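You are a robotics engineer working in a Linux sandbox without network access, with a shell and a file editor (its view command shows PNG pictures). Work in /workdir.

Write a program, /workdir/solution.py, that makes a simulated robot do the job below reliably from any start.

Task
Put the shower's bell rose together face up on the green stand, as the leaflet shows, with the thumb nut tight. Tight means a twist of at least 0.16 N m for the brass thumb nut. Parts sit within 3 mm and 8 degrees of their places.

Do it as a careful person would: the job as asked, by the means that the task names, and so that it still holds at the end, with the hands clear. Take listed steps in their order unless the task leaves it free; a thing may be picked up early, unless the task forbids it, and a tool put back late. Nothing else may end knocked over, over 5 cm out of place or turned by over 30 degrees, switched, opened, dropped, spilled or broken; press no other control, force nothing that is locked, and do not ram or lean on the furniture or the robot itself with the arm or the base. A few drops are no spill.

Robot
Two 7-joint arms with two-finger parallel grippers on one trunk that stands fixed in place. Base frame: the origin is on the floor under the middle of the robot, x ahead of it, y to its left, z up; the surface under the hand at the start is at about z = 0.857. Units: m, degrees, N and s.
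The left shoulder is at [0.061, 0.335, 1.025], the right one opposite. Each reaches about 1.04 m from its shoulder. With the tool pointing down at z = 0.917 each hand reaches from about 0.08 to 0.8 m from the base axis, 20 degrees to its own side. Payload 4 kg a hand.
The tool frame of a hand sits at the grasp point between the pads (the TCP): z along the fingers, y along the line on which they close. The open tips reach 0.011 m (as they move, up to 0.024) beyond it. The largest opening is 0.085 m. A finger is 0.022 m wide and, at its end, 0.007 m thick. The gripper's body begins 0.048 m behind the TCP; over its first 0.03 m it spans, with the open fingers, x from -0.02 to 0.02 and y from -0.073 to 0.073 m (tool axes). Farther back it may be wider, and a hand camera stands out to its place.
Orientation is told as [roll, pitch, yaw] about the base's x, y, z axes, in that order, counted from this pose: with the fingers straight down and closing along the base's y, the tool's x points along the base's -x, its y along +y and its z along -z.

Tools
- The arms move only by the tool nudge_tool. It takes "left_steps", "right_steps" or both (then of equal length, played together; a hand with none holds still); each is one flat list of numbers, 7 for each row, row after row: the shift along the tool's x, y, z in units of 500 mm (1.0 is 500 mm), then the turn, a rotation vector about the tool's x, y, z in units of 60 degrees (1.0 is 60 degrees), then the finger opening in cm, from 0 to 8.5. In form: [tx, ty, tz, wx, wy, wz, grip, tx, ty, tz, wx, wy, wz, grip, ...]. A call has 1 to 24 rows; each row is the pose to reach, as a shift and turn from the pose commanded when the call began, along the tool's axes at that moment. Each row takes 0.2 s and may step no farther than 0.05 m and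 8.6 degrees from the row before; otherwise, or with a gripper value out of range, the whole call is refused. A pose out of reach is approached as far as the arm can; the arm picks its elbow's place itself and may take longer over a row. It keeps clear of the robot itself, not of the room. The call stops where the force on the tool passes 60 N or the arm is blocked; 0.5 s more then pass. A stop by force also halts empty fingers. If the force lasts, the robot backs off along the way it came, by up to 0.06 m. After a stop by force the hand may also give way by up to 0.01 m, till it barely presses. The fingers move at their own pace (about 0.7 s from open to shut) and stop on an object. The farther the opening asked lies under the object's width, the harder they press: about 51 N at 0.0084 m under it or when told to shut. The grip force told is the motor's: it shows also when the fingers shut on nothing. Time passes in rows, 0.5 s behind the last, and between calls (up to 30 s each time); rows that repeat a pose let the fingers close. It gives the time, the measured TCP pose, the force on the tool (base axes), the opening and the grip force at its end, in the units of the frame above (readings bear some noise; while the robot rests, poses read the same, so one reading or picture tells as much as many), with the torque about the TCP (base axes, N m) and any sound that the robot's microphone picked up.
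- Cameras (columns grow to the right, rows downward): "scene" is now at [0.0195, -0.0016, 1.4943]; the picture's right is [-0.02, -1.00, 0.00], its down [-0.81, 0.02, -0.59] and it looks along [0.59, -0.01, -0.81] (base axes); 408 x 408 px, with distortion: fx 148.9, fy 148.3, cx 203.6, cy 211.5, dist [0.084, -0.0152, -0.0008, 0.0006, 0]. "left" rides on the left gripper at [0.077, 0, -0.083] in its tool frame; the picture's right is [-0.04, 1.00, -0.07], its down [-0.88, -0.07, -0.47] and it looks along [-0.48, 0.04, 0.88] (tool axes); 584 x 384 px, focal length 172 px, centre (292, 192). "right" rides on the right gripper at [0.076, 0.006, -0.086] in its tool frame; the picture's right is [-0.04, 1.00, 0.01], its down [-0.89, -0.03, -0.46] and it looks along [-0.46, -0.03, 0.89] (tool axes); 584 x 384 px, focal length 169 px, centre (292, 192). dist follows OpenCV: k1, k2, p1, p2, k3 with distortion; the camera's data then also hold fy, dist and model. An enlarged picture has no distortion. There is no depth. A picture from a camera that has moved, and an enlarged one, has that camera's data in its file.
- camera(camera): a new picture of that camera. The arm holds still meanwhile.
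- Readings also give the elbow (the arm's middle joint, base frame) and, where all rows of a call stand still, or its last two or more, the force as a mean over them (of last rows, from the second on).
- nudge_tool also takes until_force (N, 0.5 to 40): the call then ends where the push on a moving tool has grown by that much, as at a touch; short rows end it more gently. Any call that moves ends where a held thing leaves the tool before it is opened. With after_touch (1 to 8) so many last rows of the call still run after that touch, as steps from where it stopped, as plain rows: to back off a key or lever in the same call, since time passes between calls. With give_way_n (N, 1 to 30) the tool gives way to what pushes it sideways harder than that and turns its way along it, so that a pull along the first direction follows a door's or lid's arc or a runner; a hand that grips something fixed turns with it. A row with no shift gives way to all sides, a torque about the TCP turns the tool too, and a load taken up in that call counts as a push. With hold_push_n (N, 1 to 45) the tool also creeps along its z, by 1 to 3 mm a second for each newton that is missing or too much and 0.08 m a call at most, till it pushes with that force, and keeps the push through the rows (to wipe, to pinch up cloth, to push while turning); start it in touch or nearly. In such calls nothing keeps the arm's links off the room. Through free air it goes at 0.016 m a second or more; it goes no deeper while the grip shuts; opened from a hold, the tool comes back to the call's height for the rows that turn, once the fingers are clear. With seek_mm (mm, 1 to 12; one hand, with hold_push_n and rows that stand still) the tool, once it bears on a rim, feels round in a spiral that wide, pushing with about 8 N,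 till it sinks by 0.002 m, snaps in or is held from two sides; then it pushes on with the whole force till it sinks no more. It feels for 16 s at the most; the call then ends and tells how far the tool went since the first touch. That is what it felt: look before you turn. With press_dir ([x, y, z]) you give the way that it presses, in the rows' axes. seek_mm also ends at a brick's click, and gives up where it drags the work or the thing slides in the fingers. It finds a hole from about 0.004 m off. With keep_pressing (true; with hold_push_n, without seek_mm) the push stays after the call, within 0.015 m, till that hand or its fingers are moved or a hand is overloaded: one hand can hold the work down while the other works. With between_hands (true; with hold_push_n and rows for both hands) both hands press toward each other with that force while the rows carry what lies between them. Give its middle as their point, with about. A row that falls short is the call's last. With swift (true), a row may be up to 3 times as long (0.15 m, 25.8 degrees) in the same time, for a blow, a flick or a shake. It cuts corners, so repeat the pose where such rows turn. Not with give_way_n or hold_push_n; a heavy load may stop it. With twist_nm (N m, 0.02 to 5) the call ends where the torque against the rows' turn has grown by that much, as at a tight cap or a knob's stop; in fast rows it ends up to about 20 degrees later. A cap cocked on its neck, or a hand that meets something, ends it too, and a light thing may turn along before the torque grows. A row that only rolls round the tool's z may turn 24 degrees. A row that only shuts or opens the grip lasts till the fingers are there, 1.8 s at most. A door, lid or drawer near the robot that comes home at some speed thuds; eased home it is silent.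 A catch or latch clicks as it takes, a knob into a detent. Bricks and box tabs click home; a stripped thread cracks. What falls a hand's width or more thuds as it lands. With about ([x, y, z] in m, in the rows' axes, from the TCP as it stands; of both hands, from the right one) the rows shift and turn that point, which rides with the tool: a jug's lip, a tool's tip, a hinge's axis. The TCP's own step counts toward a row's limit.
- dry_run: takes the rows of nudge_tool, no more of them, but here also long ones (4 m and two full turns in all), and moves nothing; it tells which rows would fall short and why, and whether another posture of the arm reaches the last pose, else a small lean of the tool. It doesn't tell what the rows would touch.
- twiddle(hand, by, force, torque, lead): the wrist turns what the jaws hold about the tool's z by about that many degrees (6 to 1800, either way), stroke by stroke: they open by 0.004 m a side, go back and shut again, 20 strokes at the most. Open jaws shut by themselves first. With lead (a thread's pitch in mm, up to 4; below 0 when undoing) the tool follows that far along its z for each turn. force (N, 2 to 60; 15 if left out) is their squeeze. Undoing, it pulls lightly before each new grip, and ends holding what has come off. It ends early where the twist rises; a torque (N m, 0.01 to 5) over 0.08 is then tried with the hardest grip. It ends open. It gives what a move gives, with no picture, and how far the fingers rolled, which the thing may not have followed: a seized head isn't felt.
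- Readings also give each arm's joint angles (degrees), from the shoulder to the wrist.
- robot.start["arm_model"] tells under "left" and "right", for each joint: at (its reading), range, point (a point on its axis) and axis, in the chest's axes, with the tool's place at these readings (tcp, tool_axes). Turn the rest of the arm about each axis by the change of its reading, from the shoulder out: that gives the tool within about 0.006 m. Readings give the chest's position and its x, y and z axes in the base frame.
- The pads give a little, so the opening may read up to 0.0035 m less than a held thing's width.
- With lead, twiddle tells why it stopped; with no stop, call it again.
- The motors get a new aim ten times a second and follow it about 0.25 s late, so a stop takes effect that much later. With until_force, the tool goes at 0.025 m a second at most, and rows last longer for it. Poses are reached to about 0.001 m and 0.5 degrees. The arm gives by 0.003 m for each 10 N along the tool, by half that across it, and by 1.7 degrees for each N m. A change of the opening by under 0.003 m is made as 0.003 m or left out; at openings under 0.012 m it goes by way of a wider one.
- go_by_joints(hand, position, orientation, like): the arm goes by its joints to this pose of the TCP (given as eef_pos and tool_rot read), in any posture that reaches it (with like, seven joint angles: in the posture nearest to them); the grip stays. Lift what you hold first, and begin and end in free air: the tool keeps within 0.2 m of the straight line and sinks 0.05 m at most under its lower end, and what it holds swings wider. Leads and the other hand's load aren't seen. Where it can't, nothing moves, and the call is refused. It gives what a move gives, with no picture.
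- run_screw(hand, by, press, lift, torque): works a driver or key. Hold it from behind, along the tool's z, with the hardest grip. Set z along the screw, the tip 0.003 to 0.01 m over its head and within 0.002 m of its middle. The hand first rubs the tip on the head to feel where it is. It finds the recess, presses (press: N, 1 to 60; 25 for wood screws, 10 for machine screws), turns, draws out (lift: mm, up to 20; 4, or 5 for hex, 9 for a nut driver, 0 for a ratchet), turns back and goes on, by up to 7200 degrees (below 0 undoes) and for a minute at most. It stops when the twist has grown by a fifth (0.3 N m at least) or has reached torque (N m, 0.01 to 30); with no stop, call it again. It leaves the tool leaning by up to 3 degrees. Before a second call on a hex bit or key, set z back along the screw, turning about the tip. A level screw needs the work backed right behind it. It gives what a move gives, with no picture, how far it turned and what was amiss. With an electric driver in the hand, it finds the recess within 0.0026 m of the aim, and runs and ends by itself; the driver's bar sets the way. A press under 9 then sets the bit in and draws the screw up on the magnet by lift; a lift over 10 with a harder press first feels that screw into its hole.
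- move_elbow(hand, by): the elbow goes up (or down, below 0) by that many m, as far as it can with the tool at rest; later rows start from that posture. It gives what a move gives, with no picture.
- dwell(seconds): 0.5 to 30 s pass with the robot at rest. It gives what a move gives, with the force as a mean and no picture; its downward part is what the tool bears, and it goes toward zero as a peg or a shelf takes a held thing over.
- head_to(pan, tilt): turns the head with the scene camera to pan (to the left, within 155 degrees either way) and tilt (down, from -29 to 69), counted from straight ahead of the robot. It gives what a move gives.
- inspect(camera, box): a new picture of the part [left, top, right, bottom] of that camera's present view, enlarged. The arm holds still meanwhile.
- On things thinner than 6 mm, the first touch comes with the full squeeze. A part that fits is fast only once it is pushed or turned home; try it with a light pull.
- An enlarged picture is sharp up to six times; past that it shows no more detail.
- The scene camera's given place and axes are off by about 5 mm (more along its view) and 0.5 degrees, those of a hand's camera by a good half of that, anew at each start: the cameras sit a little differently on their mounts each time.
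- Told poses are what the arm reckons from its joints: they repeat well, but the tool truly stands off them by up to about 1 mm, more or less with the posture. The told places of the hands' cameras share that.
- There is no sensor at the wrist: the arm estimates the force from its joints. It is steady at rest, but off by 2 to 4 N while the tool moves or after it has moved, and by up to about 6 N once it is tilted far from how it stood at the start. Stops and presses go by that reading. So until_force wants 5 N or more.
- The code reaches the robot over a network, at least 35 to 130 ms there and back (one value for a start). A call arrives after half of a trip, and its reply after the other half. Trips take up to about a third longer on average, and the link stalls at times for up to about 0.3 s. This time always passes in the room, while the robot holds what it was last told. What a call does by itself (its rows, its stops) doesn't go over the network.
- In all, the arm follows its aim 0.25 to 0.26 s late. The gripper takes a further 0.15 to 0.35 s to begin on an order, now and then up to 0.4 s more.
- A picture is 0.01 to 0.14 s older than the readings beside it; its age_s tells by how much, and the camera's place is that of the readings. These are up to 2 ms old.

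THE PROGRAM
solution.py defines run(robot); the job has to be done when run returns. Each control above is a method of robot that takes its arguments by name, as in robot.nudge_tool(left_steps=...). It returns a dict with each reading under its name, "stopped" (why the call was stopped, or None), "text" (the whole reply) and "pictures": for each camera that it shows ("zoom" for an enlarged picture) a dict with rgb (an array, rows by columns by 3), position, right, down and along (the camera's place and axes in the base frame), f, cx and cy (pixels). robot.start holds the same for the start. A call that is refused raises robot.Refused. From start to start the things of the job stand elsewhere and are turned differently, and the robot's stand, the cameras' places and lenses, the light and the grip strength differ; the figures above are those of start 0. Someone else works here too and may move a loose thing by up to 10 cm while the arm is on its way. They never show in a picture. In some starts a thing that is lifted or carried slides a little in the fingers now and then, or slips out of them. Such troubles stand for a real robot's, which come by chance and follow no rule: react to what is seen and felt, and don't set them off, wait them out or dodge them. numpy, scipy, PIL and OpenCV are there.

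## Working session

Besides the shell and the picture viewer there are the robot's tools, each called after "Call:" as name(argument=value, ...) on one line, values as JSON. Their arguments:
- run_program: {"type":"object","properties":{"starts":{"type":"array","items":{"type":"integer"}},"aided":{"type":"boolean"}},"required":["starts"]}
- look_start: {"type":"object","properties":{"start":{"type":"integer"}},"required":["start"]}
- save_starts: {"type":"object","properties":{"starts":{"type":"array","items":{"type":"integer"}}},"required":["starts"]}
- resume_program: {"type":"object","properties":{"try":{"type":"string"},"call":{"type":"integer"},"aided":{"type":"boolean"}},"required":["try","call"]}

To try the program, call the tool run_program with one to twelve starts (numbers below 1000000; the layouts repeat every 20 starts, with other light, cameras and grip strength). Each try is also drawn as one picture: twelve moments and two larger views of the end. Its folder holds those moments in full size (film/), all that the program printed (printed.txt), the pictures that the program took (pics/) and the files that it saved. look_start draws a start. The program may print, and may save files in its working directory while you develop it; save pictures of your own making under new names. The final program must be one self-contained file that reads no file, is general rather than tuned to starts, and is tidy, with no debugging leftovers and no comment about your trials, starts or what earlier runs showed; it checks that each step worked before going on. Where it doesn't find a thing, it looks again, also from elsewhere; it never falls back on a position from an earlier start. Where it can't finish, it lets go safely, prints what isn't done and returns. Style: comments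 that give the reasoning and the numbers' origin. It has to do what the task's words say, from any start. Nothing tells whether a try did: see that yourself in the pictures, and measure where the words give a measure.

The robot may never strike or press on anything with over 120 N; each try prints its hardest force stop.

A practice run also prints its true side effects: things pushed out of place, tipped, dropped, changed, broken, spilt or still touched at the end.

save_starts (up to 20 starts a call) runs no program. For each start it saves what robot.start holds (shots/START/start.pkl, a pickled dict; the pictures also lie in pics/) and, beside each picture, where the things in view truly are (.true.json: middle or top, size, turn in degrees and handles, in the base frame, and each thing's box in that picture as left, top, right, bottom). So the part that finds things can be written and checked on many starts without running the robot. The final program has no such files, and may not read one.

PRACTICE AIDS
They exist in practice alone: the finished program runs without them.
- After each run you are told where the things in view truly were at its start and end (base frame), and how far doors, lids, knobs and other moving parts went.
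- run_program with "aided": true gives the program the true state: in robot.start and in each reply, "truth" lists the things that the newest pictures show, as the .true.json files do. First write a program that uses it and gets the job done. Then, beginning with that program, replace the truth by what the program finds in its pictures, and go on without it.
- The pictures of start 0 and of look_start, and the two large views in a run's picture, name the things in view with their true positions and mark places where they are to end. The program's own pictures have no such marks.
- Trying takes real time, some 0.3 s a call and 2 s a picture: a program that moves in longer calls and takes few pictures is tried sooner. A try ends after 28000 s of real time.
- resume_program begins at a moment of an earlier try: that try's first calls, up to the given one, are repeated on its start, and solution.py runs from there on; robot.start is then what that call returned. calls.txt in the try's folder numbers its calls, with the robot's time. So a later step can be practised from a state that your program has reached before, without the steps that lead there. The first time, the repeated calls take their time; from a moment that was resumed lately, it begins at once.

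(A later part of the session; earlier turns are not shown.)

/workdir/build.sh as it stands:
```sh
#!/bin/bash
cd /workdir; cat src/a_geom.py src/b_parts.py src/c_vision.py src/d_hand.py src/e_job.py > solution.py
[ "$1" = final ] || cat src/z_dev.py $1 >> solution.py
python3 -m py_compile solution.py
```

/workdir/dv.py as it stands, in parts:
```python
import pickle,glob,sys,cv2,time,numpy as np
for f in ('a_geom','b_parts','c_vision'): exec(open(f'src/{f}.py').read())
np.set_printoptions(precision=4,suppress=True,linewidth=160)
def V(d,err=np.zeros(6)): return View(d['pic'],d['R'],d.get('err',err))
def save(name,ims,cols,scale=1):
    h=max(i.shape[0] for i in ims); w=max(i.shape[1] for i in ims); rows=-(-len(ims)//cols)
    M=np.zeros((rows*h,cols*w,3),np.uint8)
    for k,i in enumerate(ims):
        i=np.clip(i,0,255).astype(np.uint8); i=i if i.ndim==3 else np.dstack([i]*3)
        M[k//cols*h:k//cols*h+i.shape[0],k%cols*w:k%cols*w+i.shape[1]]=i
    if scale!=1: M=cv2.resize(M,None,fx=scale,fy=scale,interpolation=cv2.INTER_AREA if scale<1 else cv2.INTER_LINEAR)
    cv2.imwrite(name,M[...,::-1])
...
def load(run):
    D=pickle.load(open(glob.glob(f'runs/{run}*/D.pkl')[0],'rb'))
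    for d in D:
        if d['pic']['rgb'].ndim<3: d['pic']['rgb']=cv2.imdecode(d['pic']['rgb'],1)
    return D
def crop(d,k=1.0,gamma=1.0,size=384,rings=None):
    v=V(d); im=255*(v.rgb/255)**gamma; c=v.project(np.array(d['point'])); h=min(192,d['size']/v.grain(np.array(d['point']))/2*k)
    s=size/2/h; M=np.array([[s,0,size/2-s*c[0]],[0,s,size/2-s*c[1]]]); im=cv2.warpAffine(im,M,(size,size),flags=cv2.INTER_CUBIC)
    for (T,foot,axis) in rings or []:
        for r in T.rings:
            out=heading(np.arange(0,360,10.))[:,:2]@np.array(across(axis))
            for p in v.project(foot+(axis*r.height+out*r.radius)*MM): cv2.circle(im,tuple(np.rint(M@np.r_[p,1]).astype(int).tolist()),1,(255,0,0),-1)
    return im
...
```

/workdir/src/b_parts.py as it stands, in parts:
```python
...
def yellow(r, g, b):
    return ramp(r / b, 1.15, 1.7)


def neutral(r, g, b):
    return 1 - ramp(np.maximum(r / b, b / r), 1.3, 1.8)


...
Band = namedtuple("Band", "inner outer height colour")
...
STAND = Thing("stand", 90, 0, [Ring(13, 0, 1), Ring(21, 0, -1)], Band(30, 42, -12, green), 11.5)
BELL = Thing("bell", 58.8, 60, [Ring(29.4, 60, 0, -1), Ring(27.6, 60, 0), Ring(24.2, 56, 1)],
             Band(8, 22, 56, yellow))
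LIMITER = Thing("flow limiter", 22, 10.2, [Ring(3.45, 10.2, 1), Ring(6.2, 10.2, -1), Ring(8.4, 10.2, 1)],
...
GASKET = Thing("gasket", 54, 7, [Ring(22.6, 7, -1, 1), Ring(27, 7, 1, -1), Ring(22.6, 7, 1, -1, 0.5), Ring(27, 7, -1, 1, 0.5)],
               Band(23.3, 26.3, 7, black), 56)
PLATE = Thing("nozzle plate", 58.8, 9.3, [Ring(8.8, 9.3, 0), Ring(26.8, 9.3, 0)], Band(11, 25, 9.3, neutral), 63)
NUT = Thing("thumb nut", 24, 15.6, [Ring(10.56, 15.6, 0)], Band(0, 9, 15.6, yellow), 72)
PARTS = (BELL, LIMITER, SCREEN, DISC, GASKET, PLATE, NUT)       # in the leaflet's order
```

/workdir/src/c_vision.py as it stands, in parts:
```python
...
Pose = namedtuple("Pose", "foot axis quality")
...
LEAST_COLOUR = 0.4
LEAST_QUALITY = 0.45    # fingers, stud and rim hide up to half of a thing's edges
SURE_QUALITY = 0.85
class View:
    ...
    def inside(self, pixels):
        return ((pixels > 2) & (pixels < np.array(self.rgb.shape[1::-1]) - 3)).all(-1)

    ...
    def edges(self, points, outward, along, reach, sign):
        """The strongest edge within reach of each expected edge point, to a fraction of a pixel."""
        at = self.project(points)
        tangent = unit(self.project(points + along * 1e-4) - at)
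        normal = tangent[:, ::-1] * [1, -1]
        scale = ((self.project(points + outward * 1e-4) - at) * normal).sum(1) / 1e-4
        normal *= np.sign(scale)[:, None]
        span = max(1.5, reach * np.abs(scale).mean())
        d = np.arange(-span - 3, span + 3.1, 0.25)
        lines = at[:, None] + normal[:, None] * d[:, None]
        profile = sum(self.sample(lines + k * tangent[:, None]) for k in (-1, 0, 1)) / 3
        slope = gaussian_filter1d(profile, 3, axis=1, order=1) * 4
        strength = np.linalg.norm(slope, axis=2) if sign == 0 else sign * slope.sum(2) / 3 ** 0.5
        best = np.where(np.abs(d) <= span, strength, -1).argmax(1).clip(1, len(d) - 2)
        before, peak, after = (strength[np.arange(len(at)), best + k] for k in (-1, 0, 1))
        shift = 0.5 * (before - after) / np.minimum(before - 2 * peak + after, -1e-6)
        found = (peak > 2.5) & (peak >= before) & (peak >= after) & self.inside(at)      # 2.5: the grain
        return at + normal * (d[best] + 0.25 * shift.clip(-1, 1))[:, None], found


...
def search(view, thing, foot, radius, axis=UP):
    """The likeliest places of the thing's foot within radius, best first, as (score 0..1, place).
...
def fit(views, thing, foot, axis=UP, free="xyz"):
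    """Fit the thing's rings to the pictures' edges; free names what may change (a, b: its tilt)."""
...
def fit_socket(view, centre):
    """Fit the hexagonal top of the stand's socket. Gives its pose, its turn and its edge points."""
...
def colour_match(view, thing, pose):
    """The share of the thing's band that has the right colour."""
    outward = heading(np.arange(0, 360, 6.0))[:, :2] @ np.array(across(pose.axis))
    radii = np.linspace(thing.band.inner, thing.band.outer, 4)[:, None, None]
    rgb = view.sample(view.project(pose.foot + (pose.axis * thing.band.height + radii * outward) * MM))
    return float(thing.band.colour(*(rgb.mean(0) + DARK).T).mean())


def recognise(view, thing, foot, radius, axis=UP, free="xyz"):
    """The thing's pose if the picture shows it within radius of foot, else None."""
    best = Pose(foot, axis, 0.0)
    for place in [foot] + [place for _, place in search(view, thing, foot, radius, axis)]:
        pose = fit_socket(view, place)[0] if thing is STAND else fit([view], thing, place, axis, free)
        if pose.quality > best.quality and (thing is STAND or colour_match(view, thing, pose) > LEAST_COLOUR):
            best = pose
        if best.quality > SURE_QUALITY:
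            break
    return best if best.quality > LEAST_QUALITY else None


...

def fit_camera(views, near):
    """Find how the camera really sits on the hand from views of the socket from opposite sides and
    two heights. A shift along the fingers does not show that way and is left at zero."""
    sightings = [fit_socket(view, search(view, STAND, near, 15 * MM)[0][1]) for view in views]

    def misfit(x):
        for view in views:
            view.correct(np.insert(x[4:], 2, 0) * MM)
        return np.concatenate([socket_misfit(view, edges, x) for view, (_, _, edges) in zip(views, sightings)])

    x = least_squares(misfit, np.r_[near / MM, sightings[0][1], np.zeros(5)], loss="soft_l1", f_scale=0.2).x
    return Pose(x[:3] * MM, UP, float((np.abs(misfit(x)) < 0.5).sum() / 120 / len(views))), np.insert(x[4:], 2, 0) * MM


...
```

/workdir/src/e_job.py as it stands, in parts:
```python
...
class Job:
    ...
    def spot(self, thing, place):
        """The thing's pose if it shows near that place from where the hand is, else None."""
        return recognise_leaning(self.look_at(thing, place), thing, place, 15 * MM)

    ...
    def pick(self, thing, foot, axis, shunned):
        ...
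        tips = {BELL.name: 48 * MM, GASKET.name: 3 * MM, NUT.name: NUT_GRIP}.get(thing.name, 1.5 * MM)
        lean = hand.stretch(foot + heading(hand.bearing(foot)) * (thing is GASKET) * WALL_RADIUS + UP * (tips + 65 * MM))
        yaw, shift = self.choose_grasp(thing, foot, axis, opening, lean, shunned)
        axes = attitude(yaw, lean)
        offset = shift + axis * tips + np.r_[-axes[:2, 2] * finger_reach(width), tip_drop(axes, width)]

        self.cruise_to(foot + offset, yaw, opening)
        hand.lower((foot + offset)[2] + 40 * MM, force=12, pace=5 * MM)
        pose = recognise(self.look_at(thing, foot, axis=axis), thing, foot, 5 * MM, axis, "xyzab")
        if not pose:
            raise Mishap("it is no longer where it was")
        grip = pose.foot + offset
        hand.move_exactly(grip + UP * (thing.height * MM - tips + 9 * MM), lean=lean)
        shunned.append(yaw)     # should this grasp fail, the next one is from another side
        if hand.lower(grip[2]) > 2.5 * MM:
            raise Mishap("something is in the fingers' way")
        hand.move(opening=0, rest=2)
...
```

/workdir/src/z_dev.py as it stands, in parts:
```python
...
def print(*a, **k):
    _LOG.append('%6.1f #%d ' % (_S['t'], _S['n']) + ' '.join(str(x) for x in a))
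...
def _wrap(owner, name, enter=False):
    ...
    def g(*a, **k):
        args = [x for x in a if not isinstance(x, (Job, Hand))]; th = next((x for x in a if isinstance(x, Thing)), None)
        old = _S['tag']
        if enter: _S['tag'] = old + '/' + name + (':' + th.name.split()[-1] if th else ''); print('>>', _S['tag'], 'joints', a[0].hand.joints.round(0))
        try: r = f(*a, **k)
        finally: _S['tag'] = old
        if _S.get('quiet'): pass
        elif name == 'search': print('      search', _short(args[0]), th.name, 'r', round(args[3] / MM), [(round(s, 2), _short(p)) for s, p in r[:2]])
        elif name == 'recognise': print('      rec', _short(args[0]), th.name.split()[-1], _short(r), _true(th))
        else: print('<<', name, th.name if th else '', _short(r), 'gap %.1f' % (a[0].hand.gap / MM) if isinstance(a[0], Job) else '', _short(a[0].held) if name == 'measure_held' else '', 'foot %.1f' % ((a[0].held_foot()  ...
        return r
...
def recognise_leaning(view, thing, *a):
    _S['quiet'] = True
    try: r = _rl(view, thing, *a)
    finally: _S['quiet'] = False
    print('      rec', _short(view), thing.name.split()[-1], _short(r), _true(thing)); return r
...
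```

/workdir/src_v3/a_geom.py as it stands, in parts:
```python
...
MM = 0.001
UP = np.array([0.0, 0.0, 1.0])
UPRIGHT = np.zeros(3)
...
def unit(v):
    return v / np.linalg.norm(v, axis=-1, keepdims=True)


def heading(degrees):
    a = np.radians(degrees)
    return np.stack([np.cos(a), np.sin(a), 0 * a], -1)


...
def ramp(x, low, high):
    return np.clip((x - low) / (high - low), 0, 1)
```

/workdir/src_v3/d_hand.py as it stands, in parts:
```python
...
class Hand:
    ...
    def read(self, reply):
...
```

```bash
cd /workdir && for s in 60 61 62 63 64 65; do echo "== $s"; grep -A14 "TEST DROP" runs/033_start$s/log.txt | grep -E "TEST|rec " | cut -c1-170 | awk '/TEST/{n=0} n++<3'; grep "seated gasket" runs/033_start$s/log.txt; done
```

```text
== 60
 155.7 #121 The flow limiter: TEST DROP k=0.70.
 159.2 #125       rec v24 limiter None TRUE [310, -106] z[853, 882] yaw145 tilt90
 162.7 #128       rec v26 limiter None TRUE [310, -106] z[853, 882] yaw145 tilt90
== 61
 210.2 #146 The grit screen: TEST DROP k=0.96.
 212.8 #149       rec v43 screen None TRUE [382, -32] z[871, 880] yaw100 tilt180
 218.3 #152       rec v45 screen Pose([382.4 -31.9 872.4] ax[0. 0.] q0.53) TRUE [382, -32] z[871, 880] yaw100 tilt180
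== 62
 193.6 #139 The grit screen: TEST DROP k=0.22.
 199.6 #143       rec v32 screen Pose([392.3  -8.4 871.5] ax[0. 0.] q1.00) TRUE [392, -8] z[871, 880] yaw-14 tilt0
 204.9 #147       rec v34 screen Pose([392.6  -8.7 871.2] ax[-0.1  0.2] q1.00) TRUE [392, -8] z[871, 880] yaw-14 tilt0
 256.0 #183 The spreader disc: TEST DROP k=0.93.
 260.6 #187       rec v44 disc None TRUE [500, -114] z[871, 886] yaw-31 tilt180
 264.0 #190       rec v46 disc Pose([ 499.4 -113.9  872.3] ax[0. 0.] q0.72) TRUE [500, -114] z[871, 886] yaw-31 tilt180
== 63
 247.1 #184 The spreader disc: TEST DROP k=0.53.
 250.7 #188       rec v41 disc Pose([411.9  -0.4 861.5] ax[-8.3  4. ] q0.96) TRUE [410, -1] z[856, 880] yaw36 tilt9
 257.3 #192       rec v43 disc Pose([411.3  -1.  861.2] ax[-7.8  4. ] q0.99) TRUE [410, -1] z[856, 880] yaw36 tilt9
 304.6 #230 The gasket: TEST DROP k=0.75.
 308.2 #234       rec v54 gasket Pose([456.1 -82.1 859.6] ax[  0.7 -19.2] q0.92) TRUE [455, -83] z[847, 879] yaw-45 tilt20
 316.2 #238       rec v56 gasket Pose([456.2 -82.3 859.7] ax[  0.8 -19.2] q0.85) TRUE [455, -83] z[847, 879] yaw-45 tilt20
 364.2 #277 The nozzle plate: TEST DROP k=0.27.
 368.9 #281       rec v68 plate Pose([444.8  57.6 857.6] ax[0. 0.] q1.00) TRUE [444, 58] z[857, 866] yaw-136 tilt0
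 375.4 #285       rec v70 plate Pose([444.6  57.5 857. ] ax[-0.  -0.2] q0.74) TRUE [444, 58] z[857, 866] yaw-136 tilt0
 421.7 #322 The thumb nut: TEST DROP k=0.14.
 425.7 #326       rec v81 nut Pose([372.4  -5.8 856.5] ax[0. 0.] q1.00) TRUE [372, -6] z[857, 873] yaw-23 tilt0
 430.9 #330       rec v83 nut None TRUE [372, -6] z[857, 873] yaw-23 tilt0
 341.4 #261 seated gasket [-0.4 -0.5 -1.4] [0.5 0.8] 0.54
== 64
 213.4 #152 The spreader disc: TEST DROP k=0.99.
 217.7 #155       rec v40 disc Pose([ 455.6 -142.5  882.1] ax[0. 0.] q0.97) TRUE [456, -142] z[882, 897] yaw63 tilt0
 222.4 #159       rec v42 disc Pose([ 455.6 -142.3  882.1] ax[-0.  -0.3] q0.99) TRUE [456, -142] z[882, 897] yaw63 tilt0
 344.8 #255 The thumb nut: TEST DROP k=0.22.
 348.7 #259       rec v70 nut Pose([388.5   9.7 867. ] ax[0. 0.] q1.00) TRUE [389, 10] z[868, 884] yaw84 tilt0
 354.2 #263       rec v72 nut None TRUE [389, 10] z[868, 884] yaw84 tilt0
 284.1 #208 seated gasket [-0.3  0.7 -0.6] [-0.2 -0.3] 0.86
== 65
 202.9 #143 The spreader disc: TEST DROP k=0.93.
 205.6 #146       rec v40 disc Pose([ 341.6 -277.   884.1] ax[ 2.9 21.9] q0.95) TRUE [342, -275] z[873, 907] yaw-174 tilt22
 211.4 #150       rec v42 disc Pose([ 341.8 -276.7  883.7] ax[ 2.6 21.4] q1.00) TRUE [342, -275] z[873, 907] yaw-174 tilt22
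 261.9 #189 The gasket: TEST DROP k=0.22.
 266.2 #193       rec v53 gasket None TRUE [341, -99] z[871, 901] yaw179 tilt18
 270.9 #196       rec v55 gasket None TRUE [341, -99] z[871, 901] yaw179 tilt18
```

```bash
cd /workdir && python3 -c "
from dv import *
A=load('033_start63');B=load('033_start64');C=load('033_start65');E=load('033_start60');F=load('033_start61');G=load('033_start62')
for d in (A[83],B[72]):
  v=V(d); foot=d['point']-UP*15.6*MM
  for place in [foot]+[p for _,p in search(v,NUT,foot,5*MM)][:1]:
    p=fit([v],NUT,place,UP,'xyzab'); print(p, colour_match(v,NUT,p))
save('pics/m.png',[crop(x,size=300) for x in (A[81],A[83],B[70],B[72],C[53],E[24],F[43],G[44])],4)
"
```

```text
Pose(foot=array([ 0.3722, -0.0059,  0.857 ]), axis=array([-0.0033,  0.0007,  1.    ]), quality=0.9888888888888889) 0.0
Pose(foot=array([ 0.3722, -0.0059,  0.857 ]), axis=array([-0.0033,  0.0007,  1.    ]), quality=0.9888888888888889) 0.0
Pose(foot=array([0.3884, 0.0095, 0.8676]), axis=array([-0.0014, -0.0003,  1.    ]), quality=0.9777777777777777) 0.0
Pose(foot=array([0.3884, 0.0095, 0.8676]), axis=array([-0.0014, -0.0003,  1.    ]), quality=0.9777777777777777) 0.0
```

View /workdir/pics/m.png

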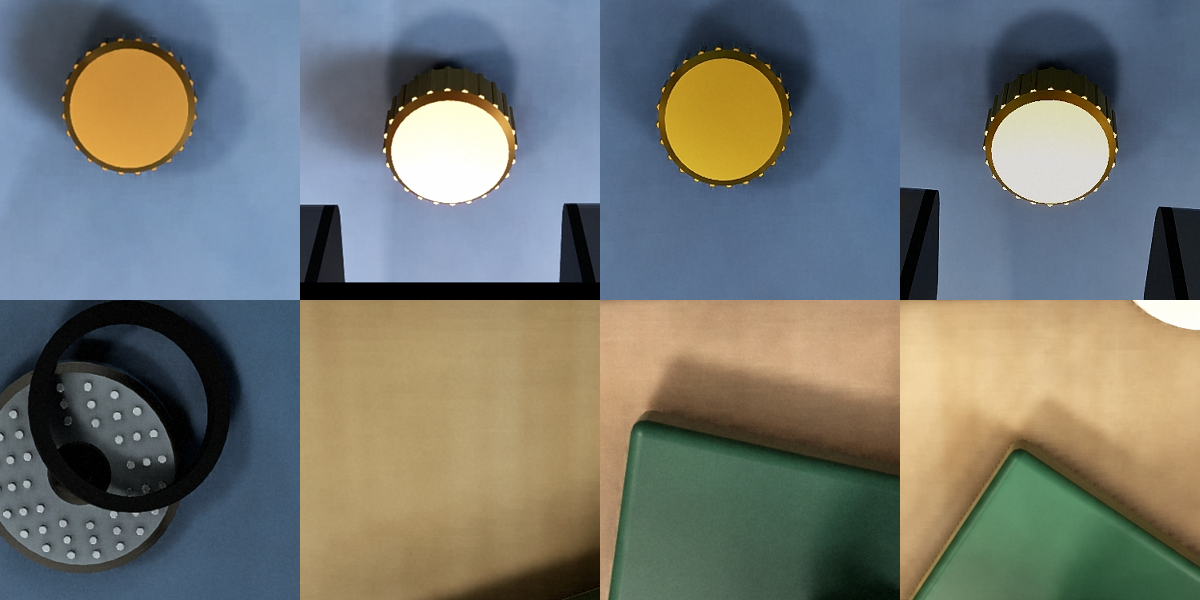

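```bash
cd /workdir && cat > slides.py <<'E'
import re,glob,numpy as np,sys
n=0
for f in sorted(sum([glob.glob(f'runs/{a}*/log.txt') for a in sys.argv[1:]],[])):
    last=None; out=[]; picks=0
    for l in open(f):
        m=re.search(r'<< measure_held (.*?) (True|False|None) gap ([\d.]+) Pose\(\[([^\]]*)\] ax\[([^\]]*)\]',l)
        if re.search(r'>> \S*/pick:\w+ ',l): last=None; picks+=1
        if 'left the tool' in l: out.append('SLIP')
        if m:
            p=np.array([float(x) for x in (m.group(4)+' '+m.group(5)).split()])
            if last is not None and (np.linalg.norm((p-last)[:3])>1.2 or np.abs(p-last)[3:].max()>3): out.append((m.group(1),(p-last).round(1).tolist()))
            last=p
    if picks>=5: n+=1
    if out: print(f[5:-8],picks,out)
print(n)
E
python3 slides.py 0
```

```text
024_start48 7 [('bell', [0.3, 0.1, 3.7, 0.0, 0.0]), ('bell', [1.8, -0.2, -1.1, 0.0, 0.0]), ('grit screen', [0.1, 0.2, -2.5, 0.0, 0.0])]
025_start41 16 [('nozzle plate', [-0.5, 0.3, 2.9, 0.0, 0.0])]
025_start48 14 [('grit screen', [-0.3, -0.1, -2.5, 0.0, 0.0]), ('nozzle plate', [-1.8, -0.2, 4.8, 4.4, 0.8])]
032_start57 7 [('gasket', [-0.1, 0.4, -0.9, 2.5, -4.6])]
032_start58 13 [('flow limiter', [-0.1, -0.1, -2.6, 0.0, 0.0]), 'SLIP']
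033_start65 6 [('spreader disc', [0.1, -0.8, 1.3, -0.8, 3.8])]
34
```

```bash
cd /workdir && cat > ed.py <<'E'
def sub(f,a,b):
    f='src/'+f+'.py'; s=open(f).read(); assert s.count(a)==1,(f,a,s.count(a)); open(f,'w').write(s.replace(a,b))
def between(f,a,b,new):
    f='src/'+f+'.py'; s=open(f).read(); i=s.index(a); j=s.index(b,i+1); open(f,'w').write(s[:i]+new+s[j:])
E
python3 - <<'E'
from ed import *
sub('b_parts','''def neutral(r, g, b):''','''def brass(r, g, b):
    return np.maximum(yellow(r, g, b), ramp(b, 170, 210))           # it burns out where it mirrors a lamp


def neutral(r, g, b):''')
sub('b_parts','Band(0, 9, 15.6, yellow)','Band(0, 9, 15.6, brass)')
sub('b_parts','Band(8, 22, 56, yellow)','Band(8, 22, 56, brass)')
E
python3 -c "
from dv import *
C=load('033_start65');E=load('033_start60');F=load('033_start61');G=load('033_start62')
for n,D,a,b in ((60,E,24,40),(61,F,43,52),(62,G,44,52),(65,C,53,58)):
    print(n,[(i,D[i]['tag'][-14:],(np.array(D[i]['point'])*1000).round().tolist(),round(D[i]['size'],2)) for i in range(a,min(b,len(D)))])
"
```

```text
60 [(24, '/find:limiter', [437.0, -97.0, 874.0], 0.05), (25, '/find:limiter', [437.0, -97.0, 860.0], 0.28), (26, '/find:limiter', [467.0, -156.0, 871.0], 0.05), (27, '/find:limiter', [458.0, -136.0, 918.0], 0.05), (28, '/find:limiter', [478.0, -152.0, 888.0], 0.05), (29, '/find:limiter', [464.0, -149.0, 888.0], 0.05), (30, '/find:limiter', [471.0, -140.0, 918.0], 0.05), (31, '/find:limiter', [371.0, -71.0, 860.0], 0.9), (32, '/find:limiter', [445.0, -144.0, 918.0], 0.05), (33, '/find:limiter', [463.0, -156.0, 871.0], 0.05), (34, '/find:limiter', [457.0, -152.0, 888.0], 0.05), (35, '/find:limiter', [655.0, -318.0, 871.0], 0.05), (36, '/find:limiter', [649.0, -265.0, 871.0], 0.05), (37, '/find:limiter', [360.0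, 54.0, 860.0], 0.9), (38, '/find:limiter', [465.0, -157.0, 871.0], 0.05), (39, '/find:limiter', [458.0, -129.0, 918.0], 0.05)]
61 [(43, '/find:screen', [385.0, -82.0, 881.0], 0.06), (44, '/find:screen', [385.0, -82.0, 869.0], 0.28), (45, '/find:screen', [382.0, -31.0, 878.0], 0.06), (46, '/find:screen', [382.0, -32.0, 882.0], 0.06), (47, 'e_grasp:screen', [382.0, -32.0, 872.0], 0.16), (48, '/pick:screen', [382.0, -32.0, 881.0], 0.06), (49, '/find:screen', [382.0, -32.0, 881.0], 0.06), (50, 'e_grasp:screen', [382.0, -32.0, 872.0], 0.16), (51, '/pick:screen', [382.0, -32.0, 882.0], 0.06)]
62 [(44, '/find:disc', [467.0, -165.0, 880.0], 0.07), (45, '/find:disc', [467.0, -165.0, 868.0], 0.28), (46, '/find:disc', [498.0, -116.0, 894.0], 0.07), (47, '/find:disc', [499.0, -114.0, 881.0], 0.07), (48, 'ose_grasp:disc', [499.0, -115.0, 875.0], 0.16), (49, '/pick:disc', [500.0, -114.0, 884.0], 0.07), (50, 'sure_held:disc', [500.0, -112.0, 907.0], 0.06), (51, 'put:disc/carry', [484.0, -233.0, 933.0], 0.09)]
65 [(53, '/find:gasket', [347.0, -110.0, 882.0], 0.08), (54, '/find:gasket', [347.0, -110.0, 872.0], 0.28), (55, '/find:gasket', [342.0, -97.0, 896.0], 0.08), (56, '/find:gasket', [342.0, -99.0, 879.0], 0.08), (57, '/find:gasket', [336.0, -103.0, 954.0], 0.08)]
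```

```bash
cd /workdir && python3 -c "
from dv import *
C=load('033_start65');E=load('033_start60');F=load('033_start61');G=load('033_start62')
d=dict(E[25],point=np.array([.31,-.106,.867]),size=0.06)
save('pics/m.png',[crop(x,size=384) for x in (F[46],F[48],G[47],G[49],d,C[56])],3)
"; ./build.sh
```

```text
(no output)
```

View /workdir/pics/m.png

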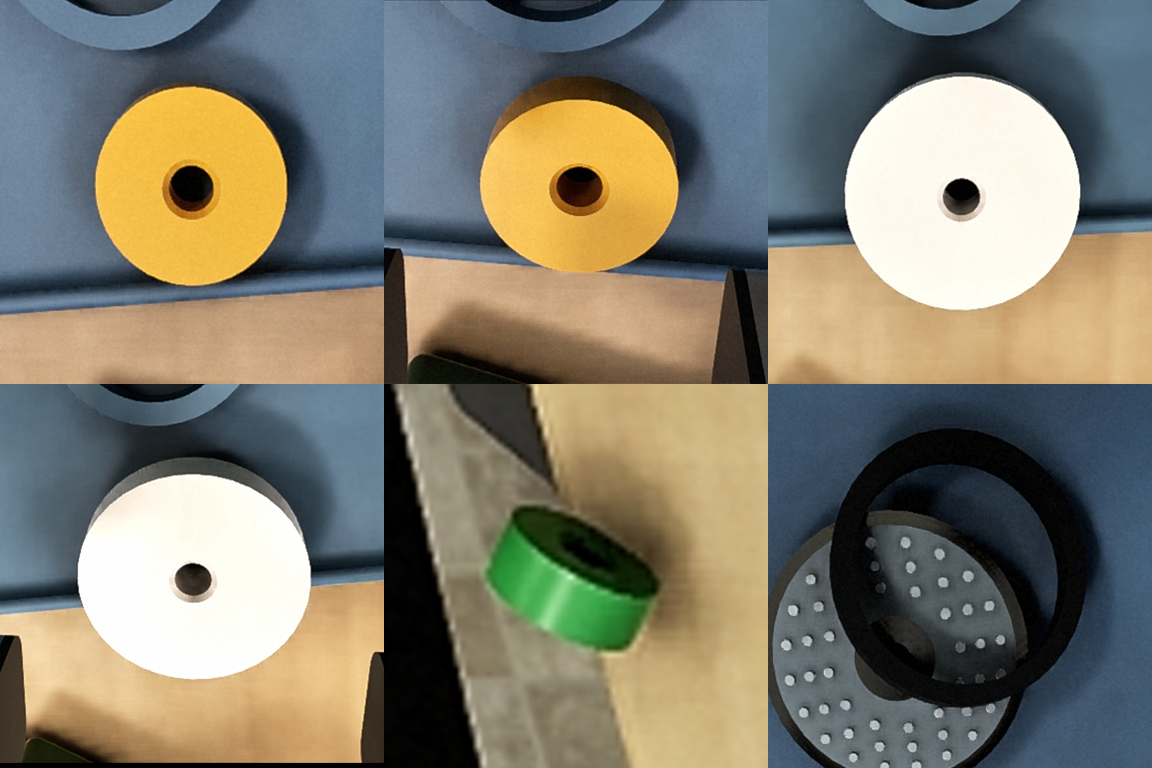

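```bash
cd /workdir && cat > t1.py <<'E'
from dv import *
for run,i,T,foot in (('033_start65',56,GASKET,[342,-99,872]),('033_start65',55,GASKET,[342,-97,889])):
    v=V(load(run)[i]); foot=np.array(foot)*MM; print(run,i)
    for slope in [UPRIGHT, *heading(np.arange(0, 360, 60)) * 0.17, *heading(np.arange(0, 360, 45)) * 0.4]:
        ax=unit(UP+slope); s,pl=search(v,T,foot,15*MM,ax)[0]; p=fit([v],T,pl,ax,'xyzab'); p2=fit([v],T,p.foot,p.axis,'xyzab')
        print(np.degrees(ax[:2]).round(),round(s,2),(p.foot/MM).round(1),np.degrees(p.axis[:2]).round(1),round(p.quality,2),'|',(p2.foot/MM).round(1),np.degrees(p2.axis[:2]).round(1),round(p2.quality,2))
E
python3 t1.py; grep -A12 "TEST DROP k=0.22" runs/033_start65/log.txt | cut -c1-160
```

```text
033_start65 56
[0. 0.] 0.39 [340.6 -98.8 877.2] [2.8 7.3] 0.31 | [340.8 -99.3 882.8] [11.1 13.5] 0.53
[10.  0.] 0.38 [341.7 -99.1 877. ] [16.8  9.9] 0.33 | [341.4 -99.  879.5] [16.6 13.7] 0.39
[5. 8.] 0.37 [344.4 -93.3 873.7] [15.   7.1] 0.19 | [343.6 -94.2 878.1] [15.1 14.3] 0.26
[-5.  8.] 0.42 [340.6 -98.4 874.9] [ 3.  14.5] 0.27 | [341.1 -98.8 881. ] [10.5 18.4] 0.37
[-10.   0.] 0.43 [341.1 -98.6 878.5] [-12.5   0.3] 0.36 | [341.4 -98.6 880.5] [-12.2  -3.8] 0.36
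[-5. -8.] 0.4 [341.1 -99.1 877.9] [-10.2 -10.9] 0.44 | [341.1 -99.1 878. ] [-10.3 -10.9] 0.44
[ 5. -8.] 0.39 [341.7 -99.4 875.2] [ 9.1 -6. ] 0.34 | [341.5 -98.9 878.3] [ 2.3 -9.4] 0.33
[21.  0.] 0.43 [342.6 -99.3 872.4] [23.4  3.4] 0.23 | [342.5 -99.4 873.1] [24.3  1.3] 0.24
[15. 15.] 0.46 [345.1 -95.5 869.8] [16.4 12.6] 0.23 | [344.9 -95.2 872. ] [17.9 12. ] 0.27
[ 0. 21.] 0.44 [340.8 -97.8 873.8] [ 4.6 21.4] 0.33 | [340.8 -97.8 873.8] [ 4.5 21.4] 0.32
[-15.  15.] 0.46 [339.8 -97.7 869.4] [-11.1  15. ] 0.3 | [339.8 -97.6 869.2] [-11.1  15.2] 0.31
[-21.   0.] 0.43 [339.4 -98.2 871.3] [-20.9   6.5] 0.32 | [339.5 -98.2 871.6] [-19.6   7.4] 0.3
[-15. -15.] 0.27 [341.4 -97.9 874.7] [-10.7 -15.9] 0.33 | [340.9 -97.9 875.1] [ -7.7 -16.2] 0.34
[ -0. -21.] 0.4 [ 341.6 -100.4  874.2] [  2.1 -21.2] 0.31 | [ 341.7 -100.3  874.4] [  3.9 -20.5] 0.32
[ 15. -15.] 0.45 [342.  -99.9 873.5] [ 16.  -14.3] 0.29 | [342.  -99.9 873.1] [ 14.3 -13.4] 0.29
033_start65 55
[0. 0.] 0.49 [343.5 -97.9 895.1] [-11.1  13.7] 0.33 | [343.5 -98.5 895.3] [-6.9 17.3] 0.34
[10.  0.] 0.36 [343.6 -97.9 891.4] [18.   4.3] 0.18 | [343.6 -98.3 899. ] [23.6 11. ] 0.27
[5. 8.] 0.41 [342.  -96.3 892.3] [15.3 11.3] 0.23 | [341.5 -96.2 892.7] [22.7  5. ] 0.26
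[-5.  8.] 0.42 [341.8 -95.7 891.2] [-15.4   0.7] 0.24 | [341.8 -95.6 891.4] [-15.7  -0.1] 0.2
[-10.   0.] 0.36 [338.8 -98.9 893.4] [ -4.6 -14.2] 0.24 | [338.9 -99.1 892.5] [ -3.3 -14.9] 0.29
[-5. -8.] 0.36 [ 339.1 -100.6  890.2] [ 3.8 -7.7] 0.21 | [ 339.4 -100.   892.5] [  2.3 -12.8] 0.26
[ 5. -8.] 0.33 [ 343.  -101.1  893.8] [ 12.  -18.3] 0.27 | [ 342.7 -100.8  898.2] [ 10.  -22.1] 0.27
[21.  0.] 0.36 [342.5 -96.3 888.5] [22.7  0.2] 0.25 | [341.9 -96.3 891.5] [26.   3.5] 0.26
[15. 15.] 0.42 [343.  -95.9 885.1] [15.5 14.8] 0.31 | [343.  -95.9 885.6] [15.9 15.2] 0.29
[ 0. 21.] 0.39 [342.8 -95.8 884.3] [-4.1 18.7] 0.24 | [342.7 -95.9 885.1] [-5.5 19.1] 0.24
[-15.  15.] 0.36 [ 340.4 -100.2  890.6] [-16.7  10. ] 0.29 | [ 340.5 -100.3  891.1] [-17.2  10.2] 0.26
[-21.   0.] 0.35 [341.3 -98.6 880.5] [-12.4  -3.9] 0.37 | [341.3 -98.6 880.7] [-12.8  -4.4] 0.36
[-15. -15.] 0.38 [341.  -99.1 878. ] [-10.2 -11.1] 0.42 | [341.  -99.1 878. ] [-10.2 -11.1] 0.41
[ -0. -21.] 0.33 [339.6 -98.4 893.1] [  0.4 -23.9] 0.23 | [339.2 -97.8 897.4] [ -1.1 -24. ] 0.32
[ 15. -15.] 0.29 [345.4 -98.9 886.9] [ 11. -18.] 0.14 | [345.2 -99.  885.4] [  5.3 -17.2] 0.18
 261.9 #189 The gasket: TEST DROP k=0.22.
 261.9 #189 >> /let_go:gasket joints [ 48.  11.  10. 114.  -2.  55.  53.]
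 264.8 #191 << let_go gasket None gap 0.0  
 264.8 #191 >> /find:gasket joints [ 48.   7.  10. 106.  -1.  66.  52.]
 266.2 #193       rec v53 gasket None TRUE [341, -99] z[871, 901] yaw179 tilt18
 270.9 #195       search v54 gasket r 140 [(0.43, '[341.6 -99.  872. ]'), (0.2, '[ 351.5 -212.   872. ]')]
 270.9 #195       search v54 gasket r 140 [(0.49, '[342. -97. 889.]'), (0.15, '[ 349.8 -204.2  889. ]')]
 270.9 #195       search v54 gasket r 140 [(0.28, '[ 336.2 -103.   947.5]'), (0.12, '[ 463.7 -152.2  947.5]')]
 270.9 #196       rec v55 gasket None TRUE [341, -99] z[871, 901] yaw179 tilt18
 270.9 #197       rec v56 gasket None TRUE [341, -99] z[871, 901] yaw179 tilt18
 270.9 #198       rec v57 gasket None TRUE [341, -99] z[871, 901] yaw179 tilt18
 270.9 #199       rec v58 gasket None TRUE [341, -99] z[871, 901] yaw179 tilt18
 270.9 #200       rec v59 gasket None TRUE [341, -99] z[871, 901] yaw179 tilt18
```

```bash
cd /workdir && python3 - <<'E'
from ed import *
sub('c_vision','''        found = (peak > 2.5) & (peak >= before) & (peak >= after) & self.inside(at)      # 2.5: the grain
''','''        grain = np.minimum(2.5, 0.22 * np.sqrt(profile.mean((1, 2)) + 4))        # it grows with the root of the light
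        found = (peak > grain) & (peak >= before) & (peak >= after) & self.inside(at)
''')
between('c_vision','def recognise(view','def fit_camera','''def track(view, thing, foot, radius, axis=UP, free="xyz"):
    """The pose of the thing's edges if the picture shows them within radius of foot, else None."""
    best = Pose(foot, axis, 0.0)
    for place in [foot] + [place for _, place in search(view, thing, foot, radius, axis)]:
        pose = fit_socket(view, place)[0] if thing is STAND else fit([view], thing, place, axis, free)
        if pose.quality > best.quality:
            best = pose
        if best.quality > SURE_QUALITY:
            break
    return best if best.quality > LEAST_QUALITY else None


def recognise(view, thing, foot, radius):
    """As track, but the colour has to agree too, and the thing may lean by up to about 30 degrees."""
    best = track(view, thing, foot, radius)
    if thing is STAND:
        return best
    # A free tilt also helps a wrong fit, so a leaning pose has to be clearly the better one.
    least = max(LEAST_QUALITY, best.quality if best else 0) + 0.1
    for slope in [UPRIGHT, *heading(np.arange(0, 360, 60)) * 0.17, *heading(np.arange(0, 360, 45)) * 0.4]:
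        if least > SURE_QUALITY:
            break
        pose = track(view, thing, foot, radius, unit(UP + slope), "xyzab")
        if pose and pose.quality > least:
            best, least = pose, pose.quality
    return best if best and colour_match(view, thing, best) > LEAST_COLOUR else None


''')
s=open('src/e_job.py').read().replace('recognise(','track(').replace('recognise_leaning(','recognise('); open('src/e_job.py','w').write(s)
s=open('src/z_dev.py').read().replace("'recognise'","'track'").replace('recognise_leaning','recognise'); open('src/z_dev.py','w').write(s)
E
python3 t1.py | sort -k1,1 | awk '$NF>0.4'; cat > regress.py <<'E'
# re-run recognition on all logged views and compare with truth
from dv import *
import re,collections
from multiprocessing import Pool
def one(p):
    run=p.split('/')[1]; out=[]; D=load(run); log=open(f'runs/{run}/log.txt').read()
    for m in re.finditer(r'rec v(\d+) (\w+) (?:Pose\(\[([^\]]*)\] ax\[([^\]]*)\] q([\d.]+)|None).*?TRUE \[(-?\d+), (-?\d+)\] z\[(\d+), \d+\] yaw-?\d+ tilt(\d+)',log):
        i=int(m.group(1)); T=next((t for t in PARTS if t.name.endswith(m.group(2))),None)
        if T is None or not m.group(3) or int(m.group(9))>30: continue
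        foot=np.array([float(x) for x in m.group(3).split()])*MM; ax=np.radians([float(x) for x in m.group(4).split()]); ax=np.r_[ax,np.sqrt(1-ax@ax)]
        p=fit([V(D[i])],T,foot+[0.3*MM,0.3*MM,0],ax,'xyz')
        out.append((T.name,D[i]['tag'].split('/')[-1].split(':')[0],float(m.group(5)),p.quality,np.linalg.norm(p.foot-foot)/MM))
    return out
if __name__=='__main__':
    R=sum(Pool(2).map(one,sorted(sum([glob.glob(f'runs/{a}*/D.pkl') for a in sys.argv[1:]],[]))),[])
    for k in sorted({r[:2] for r in R}):
        a=np.array([r[2:] for r in R if r[:2]==k]); print(k,len(a),'old',np.percentile(a[:,0],[0,50]).round(2),'new',np.percentile(a[:,1],[0,50]).round(2),'shift',np.percentile(a[:,2],[50,100]).round(2))
E
python3 regress.py 032 033
```

```text
033_start65 55
033_start65 56
[ -0. -21.] 0.4 [ 341.6 -100.4  873.9] [  2.6 -21. ] 0.41 | [ 341.6 -100.3  874.7] [  2.9 -21.2] 0.41
[ 0. 21.] 0.44 [340.8 -97.8 873.7] [ 4.5 21.5] 0.42 | [340.8 -97.8 873.9] [ 4.3 21.6] 0.41
[ 5. -8.] 0.39 [341.6 -99.2 876.8] [ 10.3 -10.2] 0.46 | [341.6 -99.3 876.5] [  7.8 -12.3] 0.45
[-10.   0.] 0.36 [338.8 -98.9 892.4] [ -6.  -10.2] 0.36 | [338.9 -98.8 894.1] [ -5.5 -14.8] 0.42
[-10.   0.] 0.43 [341.  -98.6 878. ] [-11.8   2.2] 0.44 | [341.4 -98.6 880.7] [-13.1  -4.4] 0.5
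[-15. -15.] 0.27 [341.6 -97.9 875.6] [-11.6 -16. ] 0.45 | [340.9 -97.9 875.8] [ -7.9 -16.3] 0.46
[-15. -15.] 0.38 [341.1 -99.  878.3] [-10.3 -11.3] 0.49 | [341.1 -99.  878.2] [-10.2 -11.2] 0.5
[-21.   0.] 0.35 [341.2 -98.6 880.4] [-14.4  -3.8] 0.47 | [341.2 -98.6 880.2] [-12.9  -8.5] 0.43
[-21.   0.] 0.43 [339.7 -98.6 873.7] [-21.4   1.3] 0.44 | [339.7 -98.7 874.1] [-21.6   0.5] 0.42
[-5.  8.] 0.42 [340.6 -98.5 875.4] [-1.4 15.1] 0.37 | [340.8 -98.7 877.8] [ 5.9 16.8] 0.41
[-5. -8.] 0.4 [341.1 -99.1 877.9] [-10.1 -10.8] 0.53 | [341.1 -99.1 878.2] [-10.5 -11. ] 0.56
[0. 0.] 0.39 [340.7 -98.7 876.4] [-1.   9.3] 0.42 | [340.7 -99.4 882.7] [10.2 13.2] 0.61
[10.  0.] 0.38 [341.9 -99.1 875.7] [17.6  8.1] 0.39 | [342.  -99.  876.2] [20.8  9.5] 0.41
('bell', 'carry') 13 old [0.81 0.93] new [0.87 0.93] shift [0.26 0.43]
('bell', 'find') 14 old [0.9  0.94] new [0.91 0.94] shift [0.05 0.06]
('bell', 'measure_held') 44 old [0.8  0.89] new [0.79 0.89] shift [0.06 0.12]
('bell', 'pick') 14 old [0.89 0.99] new [0.89 0.99] shift [0.08 0.1 ]
('bell', 'seated_pose') 5 old [0.99 0.99] new [0.99 0.99] shift [0.04 0.04]
('bell', 'seated_tilt') 7 old [0.98 1.  ] new [0.98 1.  ] shift [0.06 0.07]
('flow limiter', 'carry') 12 old [0.65 0.79] new [0.67 0.8 ] shift [0.75 1.6 ]
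('flow limiter', 'find') 14 old [1. 1.] new [1. 1.] shift [0.05 0.07]
('flow limiter', 'measure_held') 31 old [0.95 0.98] new [0.96 0.98] shift [0.05 0.08]
('flow limiter', 'pick') 14 old [1. 1.] new [1. 1.] shift [0.04 0.07]
('flow limiter', 'seated_pose') 4 old [0.81 0.82] new [0.81 0.84] shift [0.06 0.1 ]
('flow limiter', 'seated_tilt') 7 old [0.75 0.78] new [0.76 0.79] shift [0.04 0.07]
('gasket', 'find') 13 old [0.47 0.89] new [0.55 0.89] shift [0.05 0.17]
('gasket', 'measure_held') 26 old [0.52 0.7 ] new [0.64 0.74] shift [0.06 0.16]
('gasket', 'pick') 12 old [0.72 0.83] new [0.75 0.84] shift [0.06 0.1 ]
('gasket', 'seated_pose') 2 old [0.85 0.87] new [0.85 0.87] shift [0.06 0.06]
('gasket', 'seated_tilt') 9 old [0.48 0.89] new [0.47 0.88] shift [0.05 1.35]
('grit screen', 'carry') 16 old [0.82 0.88] new [0.86 0.88] shift [0.57 0.94]
('grit screen', 'find') 16 old [1. 1.] new [1. 1.] shift [0.05 0.07]
('grit screen', 'measure_held') 28 old [0.61 0.8 ] new [0.63 0.81] shift [0.07 0.1 ]
('grit screen', 'pick') 14 old [1. 1.] new [1. 1.] shift [0.05 0.07]
('grit screen', 'seated_pose') 4 old [0.64 0.81] new [0.65 0.82] shift [0.06 0.07]
('grit screen', 'seated_tilt') 7 old [0.77 0.84] new [0.77 0.85] shift [0.06 0.07]
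('nozzle plate', 'carry') 6 old [0.87 0.96] new [0.94 1.  ] shift [0.58 0.73]
('nozzle plate', 'find') 19 old [0.46 1.  ] new [0.46 1.  ] shift [0.05 0.37]
('nozzle plate', 'measure_held') 21 old [0.47 0.86] new [0.49 0.85] shift [0.05 0.08]
('nozzle plate', 'pick') 10 old [0.74 0.86] new [0.74 0.85] shift [0.04 0.07]
('nozzle plate', 'seated_pose') 2 old [0.85 0.92] new [0.85 0.92] shift [0.04 0.06]
('nozzle plate', 'seated_tilt') 5 old [0.9  0.99] new [0.9  0.99] shift [0.04 0.05]
('spreader disc', 'carry') 18 old [0.63 0.84] new [0.65 0.85] shift [0.53 1.34]
('spreader disc', 'find') 17 old [0.95 1.  ] new [0.95 1.  ] shift [0.05 0.07]
('spreader disc', 'measure_held') 28 old [0.83 0.89] new [0.84 0.89] shift [0.06 0.11]
('spreader disc', 'pick') 16 old [0.99 1.  ] new [0.99 1.  ] shift [0.05 0.07]
('spreader disc', 'seated_pose') 3 old [0.85 0.87] new [0.85 0.87] shift [0.04 0.05]
('spreader disc', 'seated_tilt') 7 old [0.87 0.88] new [0.87 0.88] shift [0.05 0.06]
('thumb nut', 'find') 28 old [0.57 1.  ] new [0.58 1.  ] shift [0.05 3.62]
('thumb nut', 'measure_held') 15 old [0.81 0.93] new [0.82 0.93] shift [0.06 0.09]
('thumb nut', 'pick') 8 old [0.94 0.98] new [0.94 0.98] shift [0.05 0.08]
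('thumb nut', 'seated_tilt') 10 old [0.87 0.94] new [0.87 0.94] shift [0.05 0.07]
```

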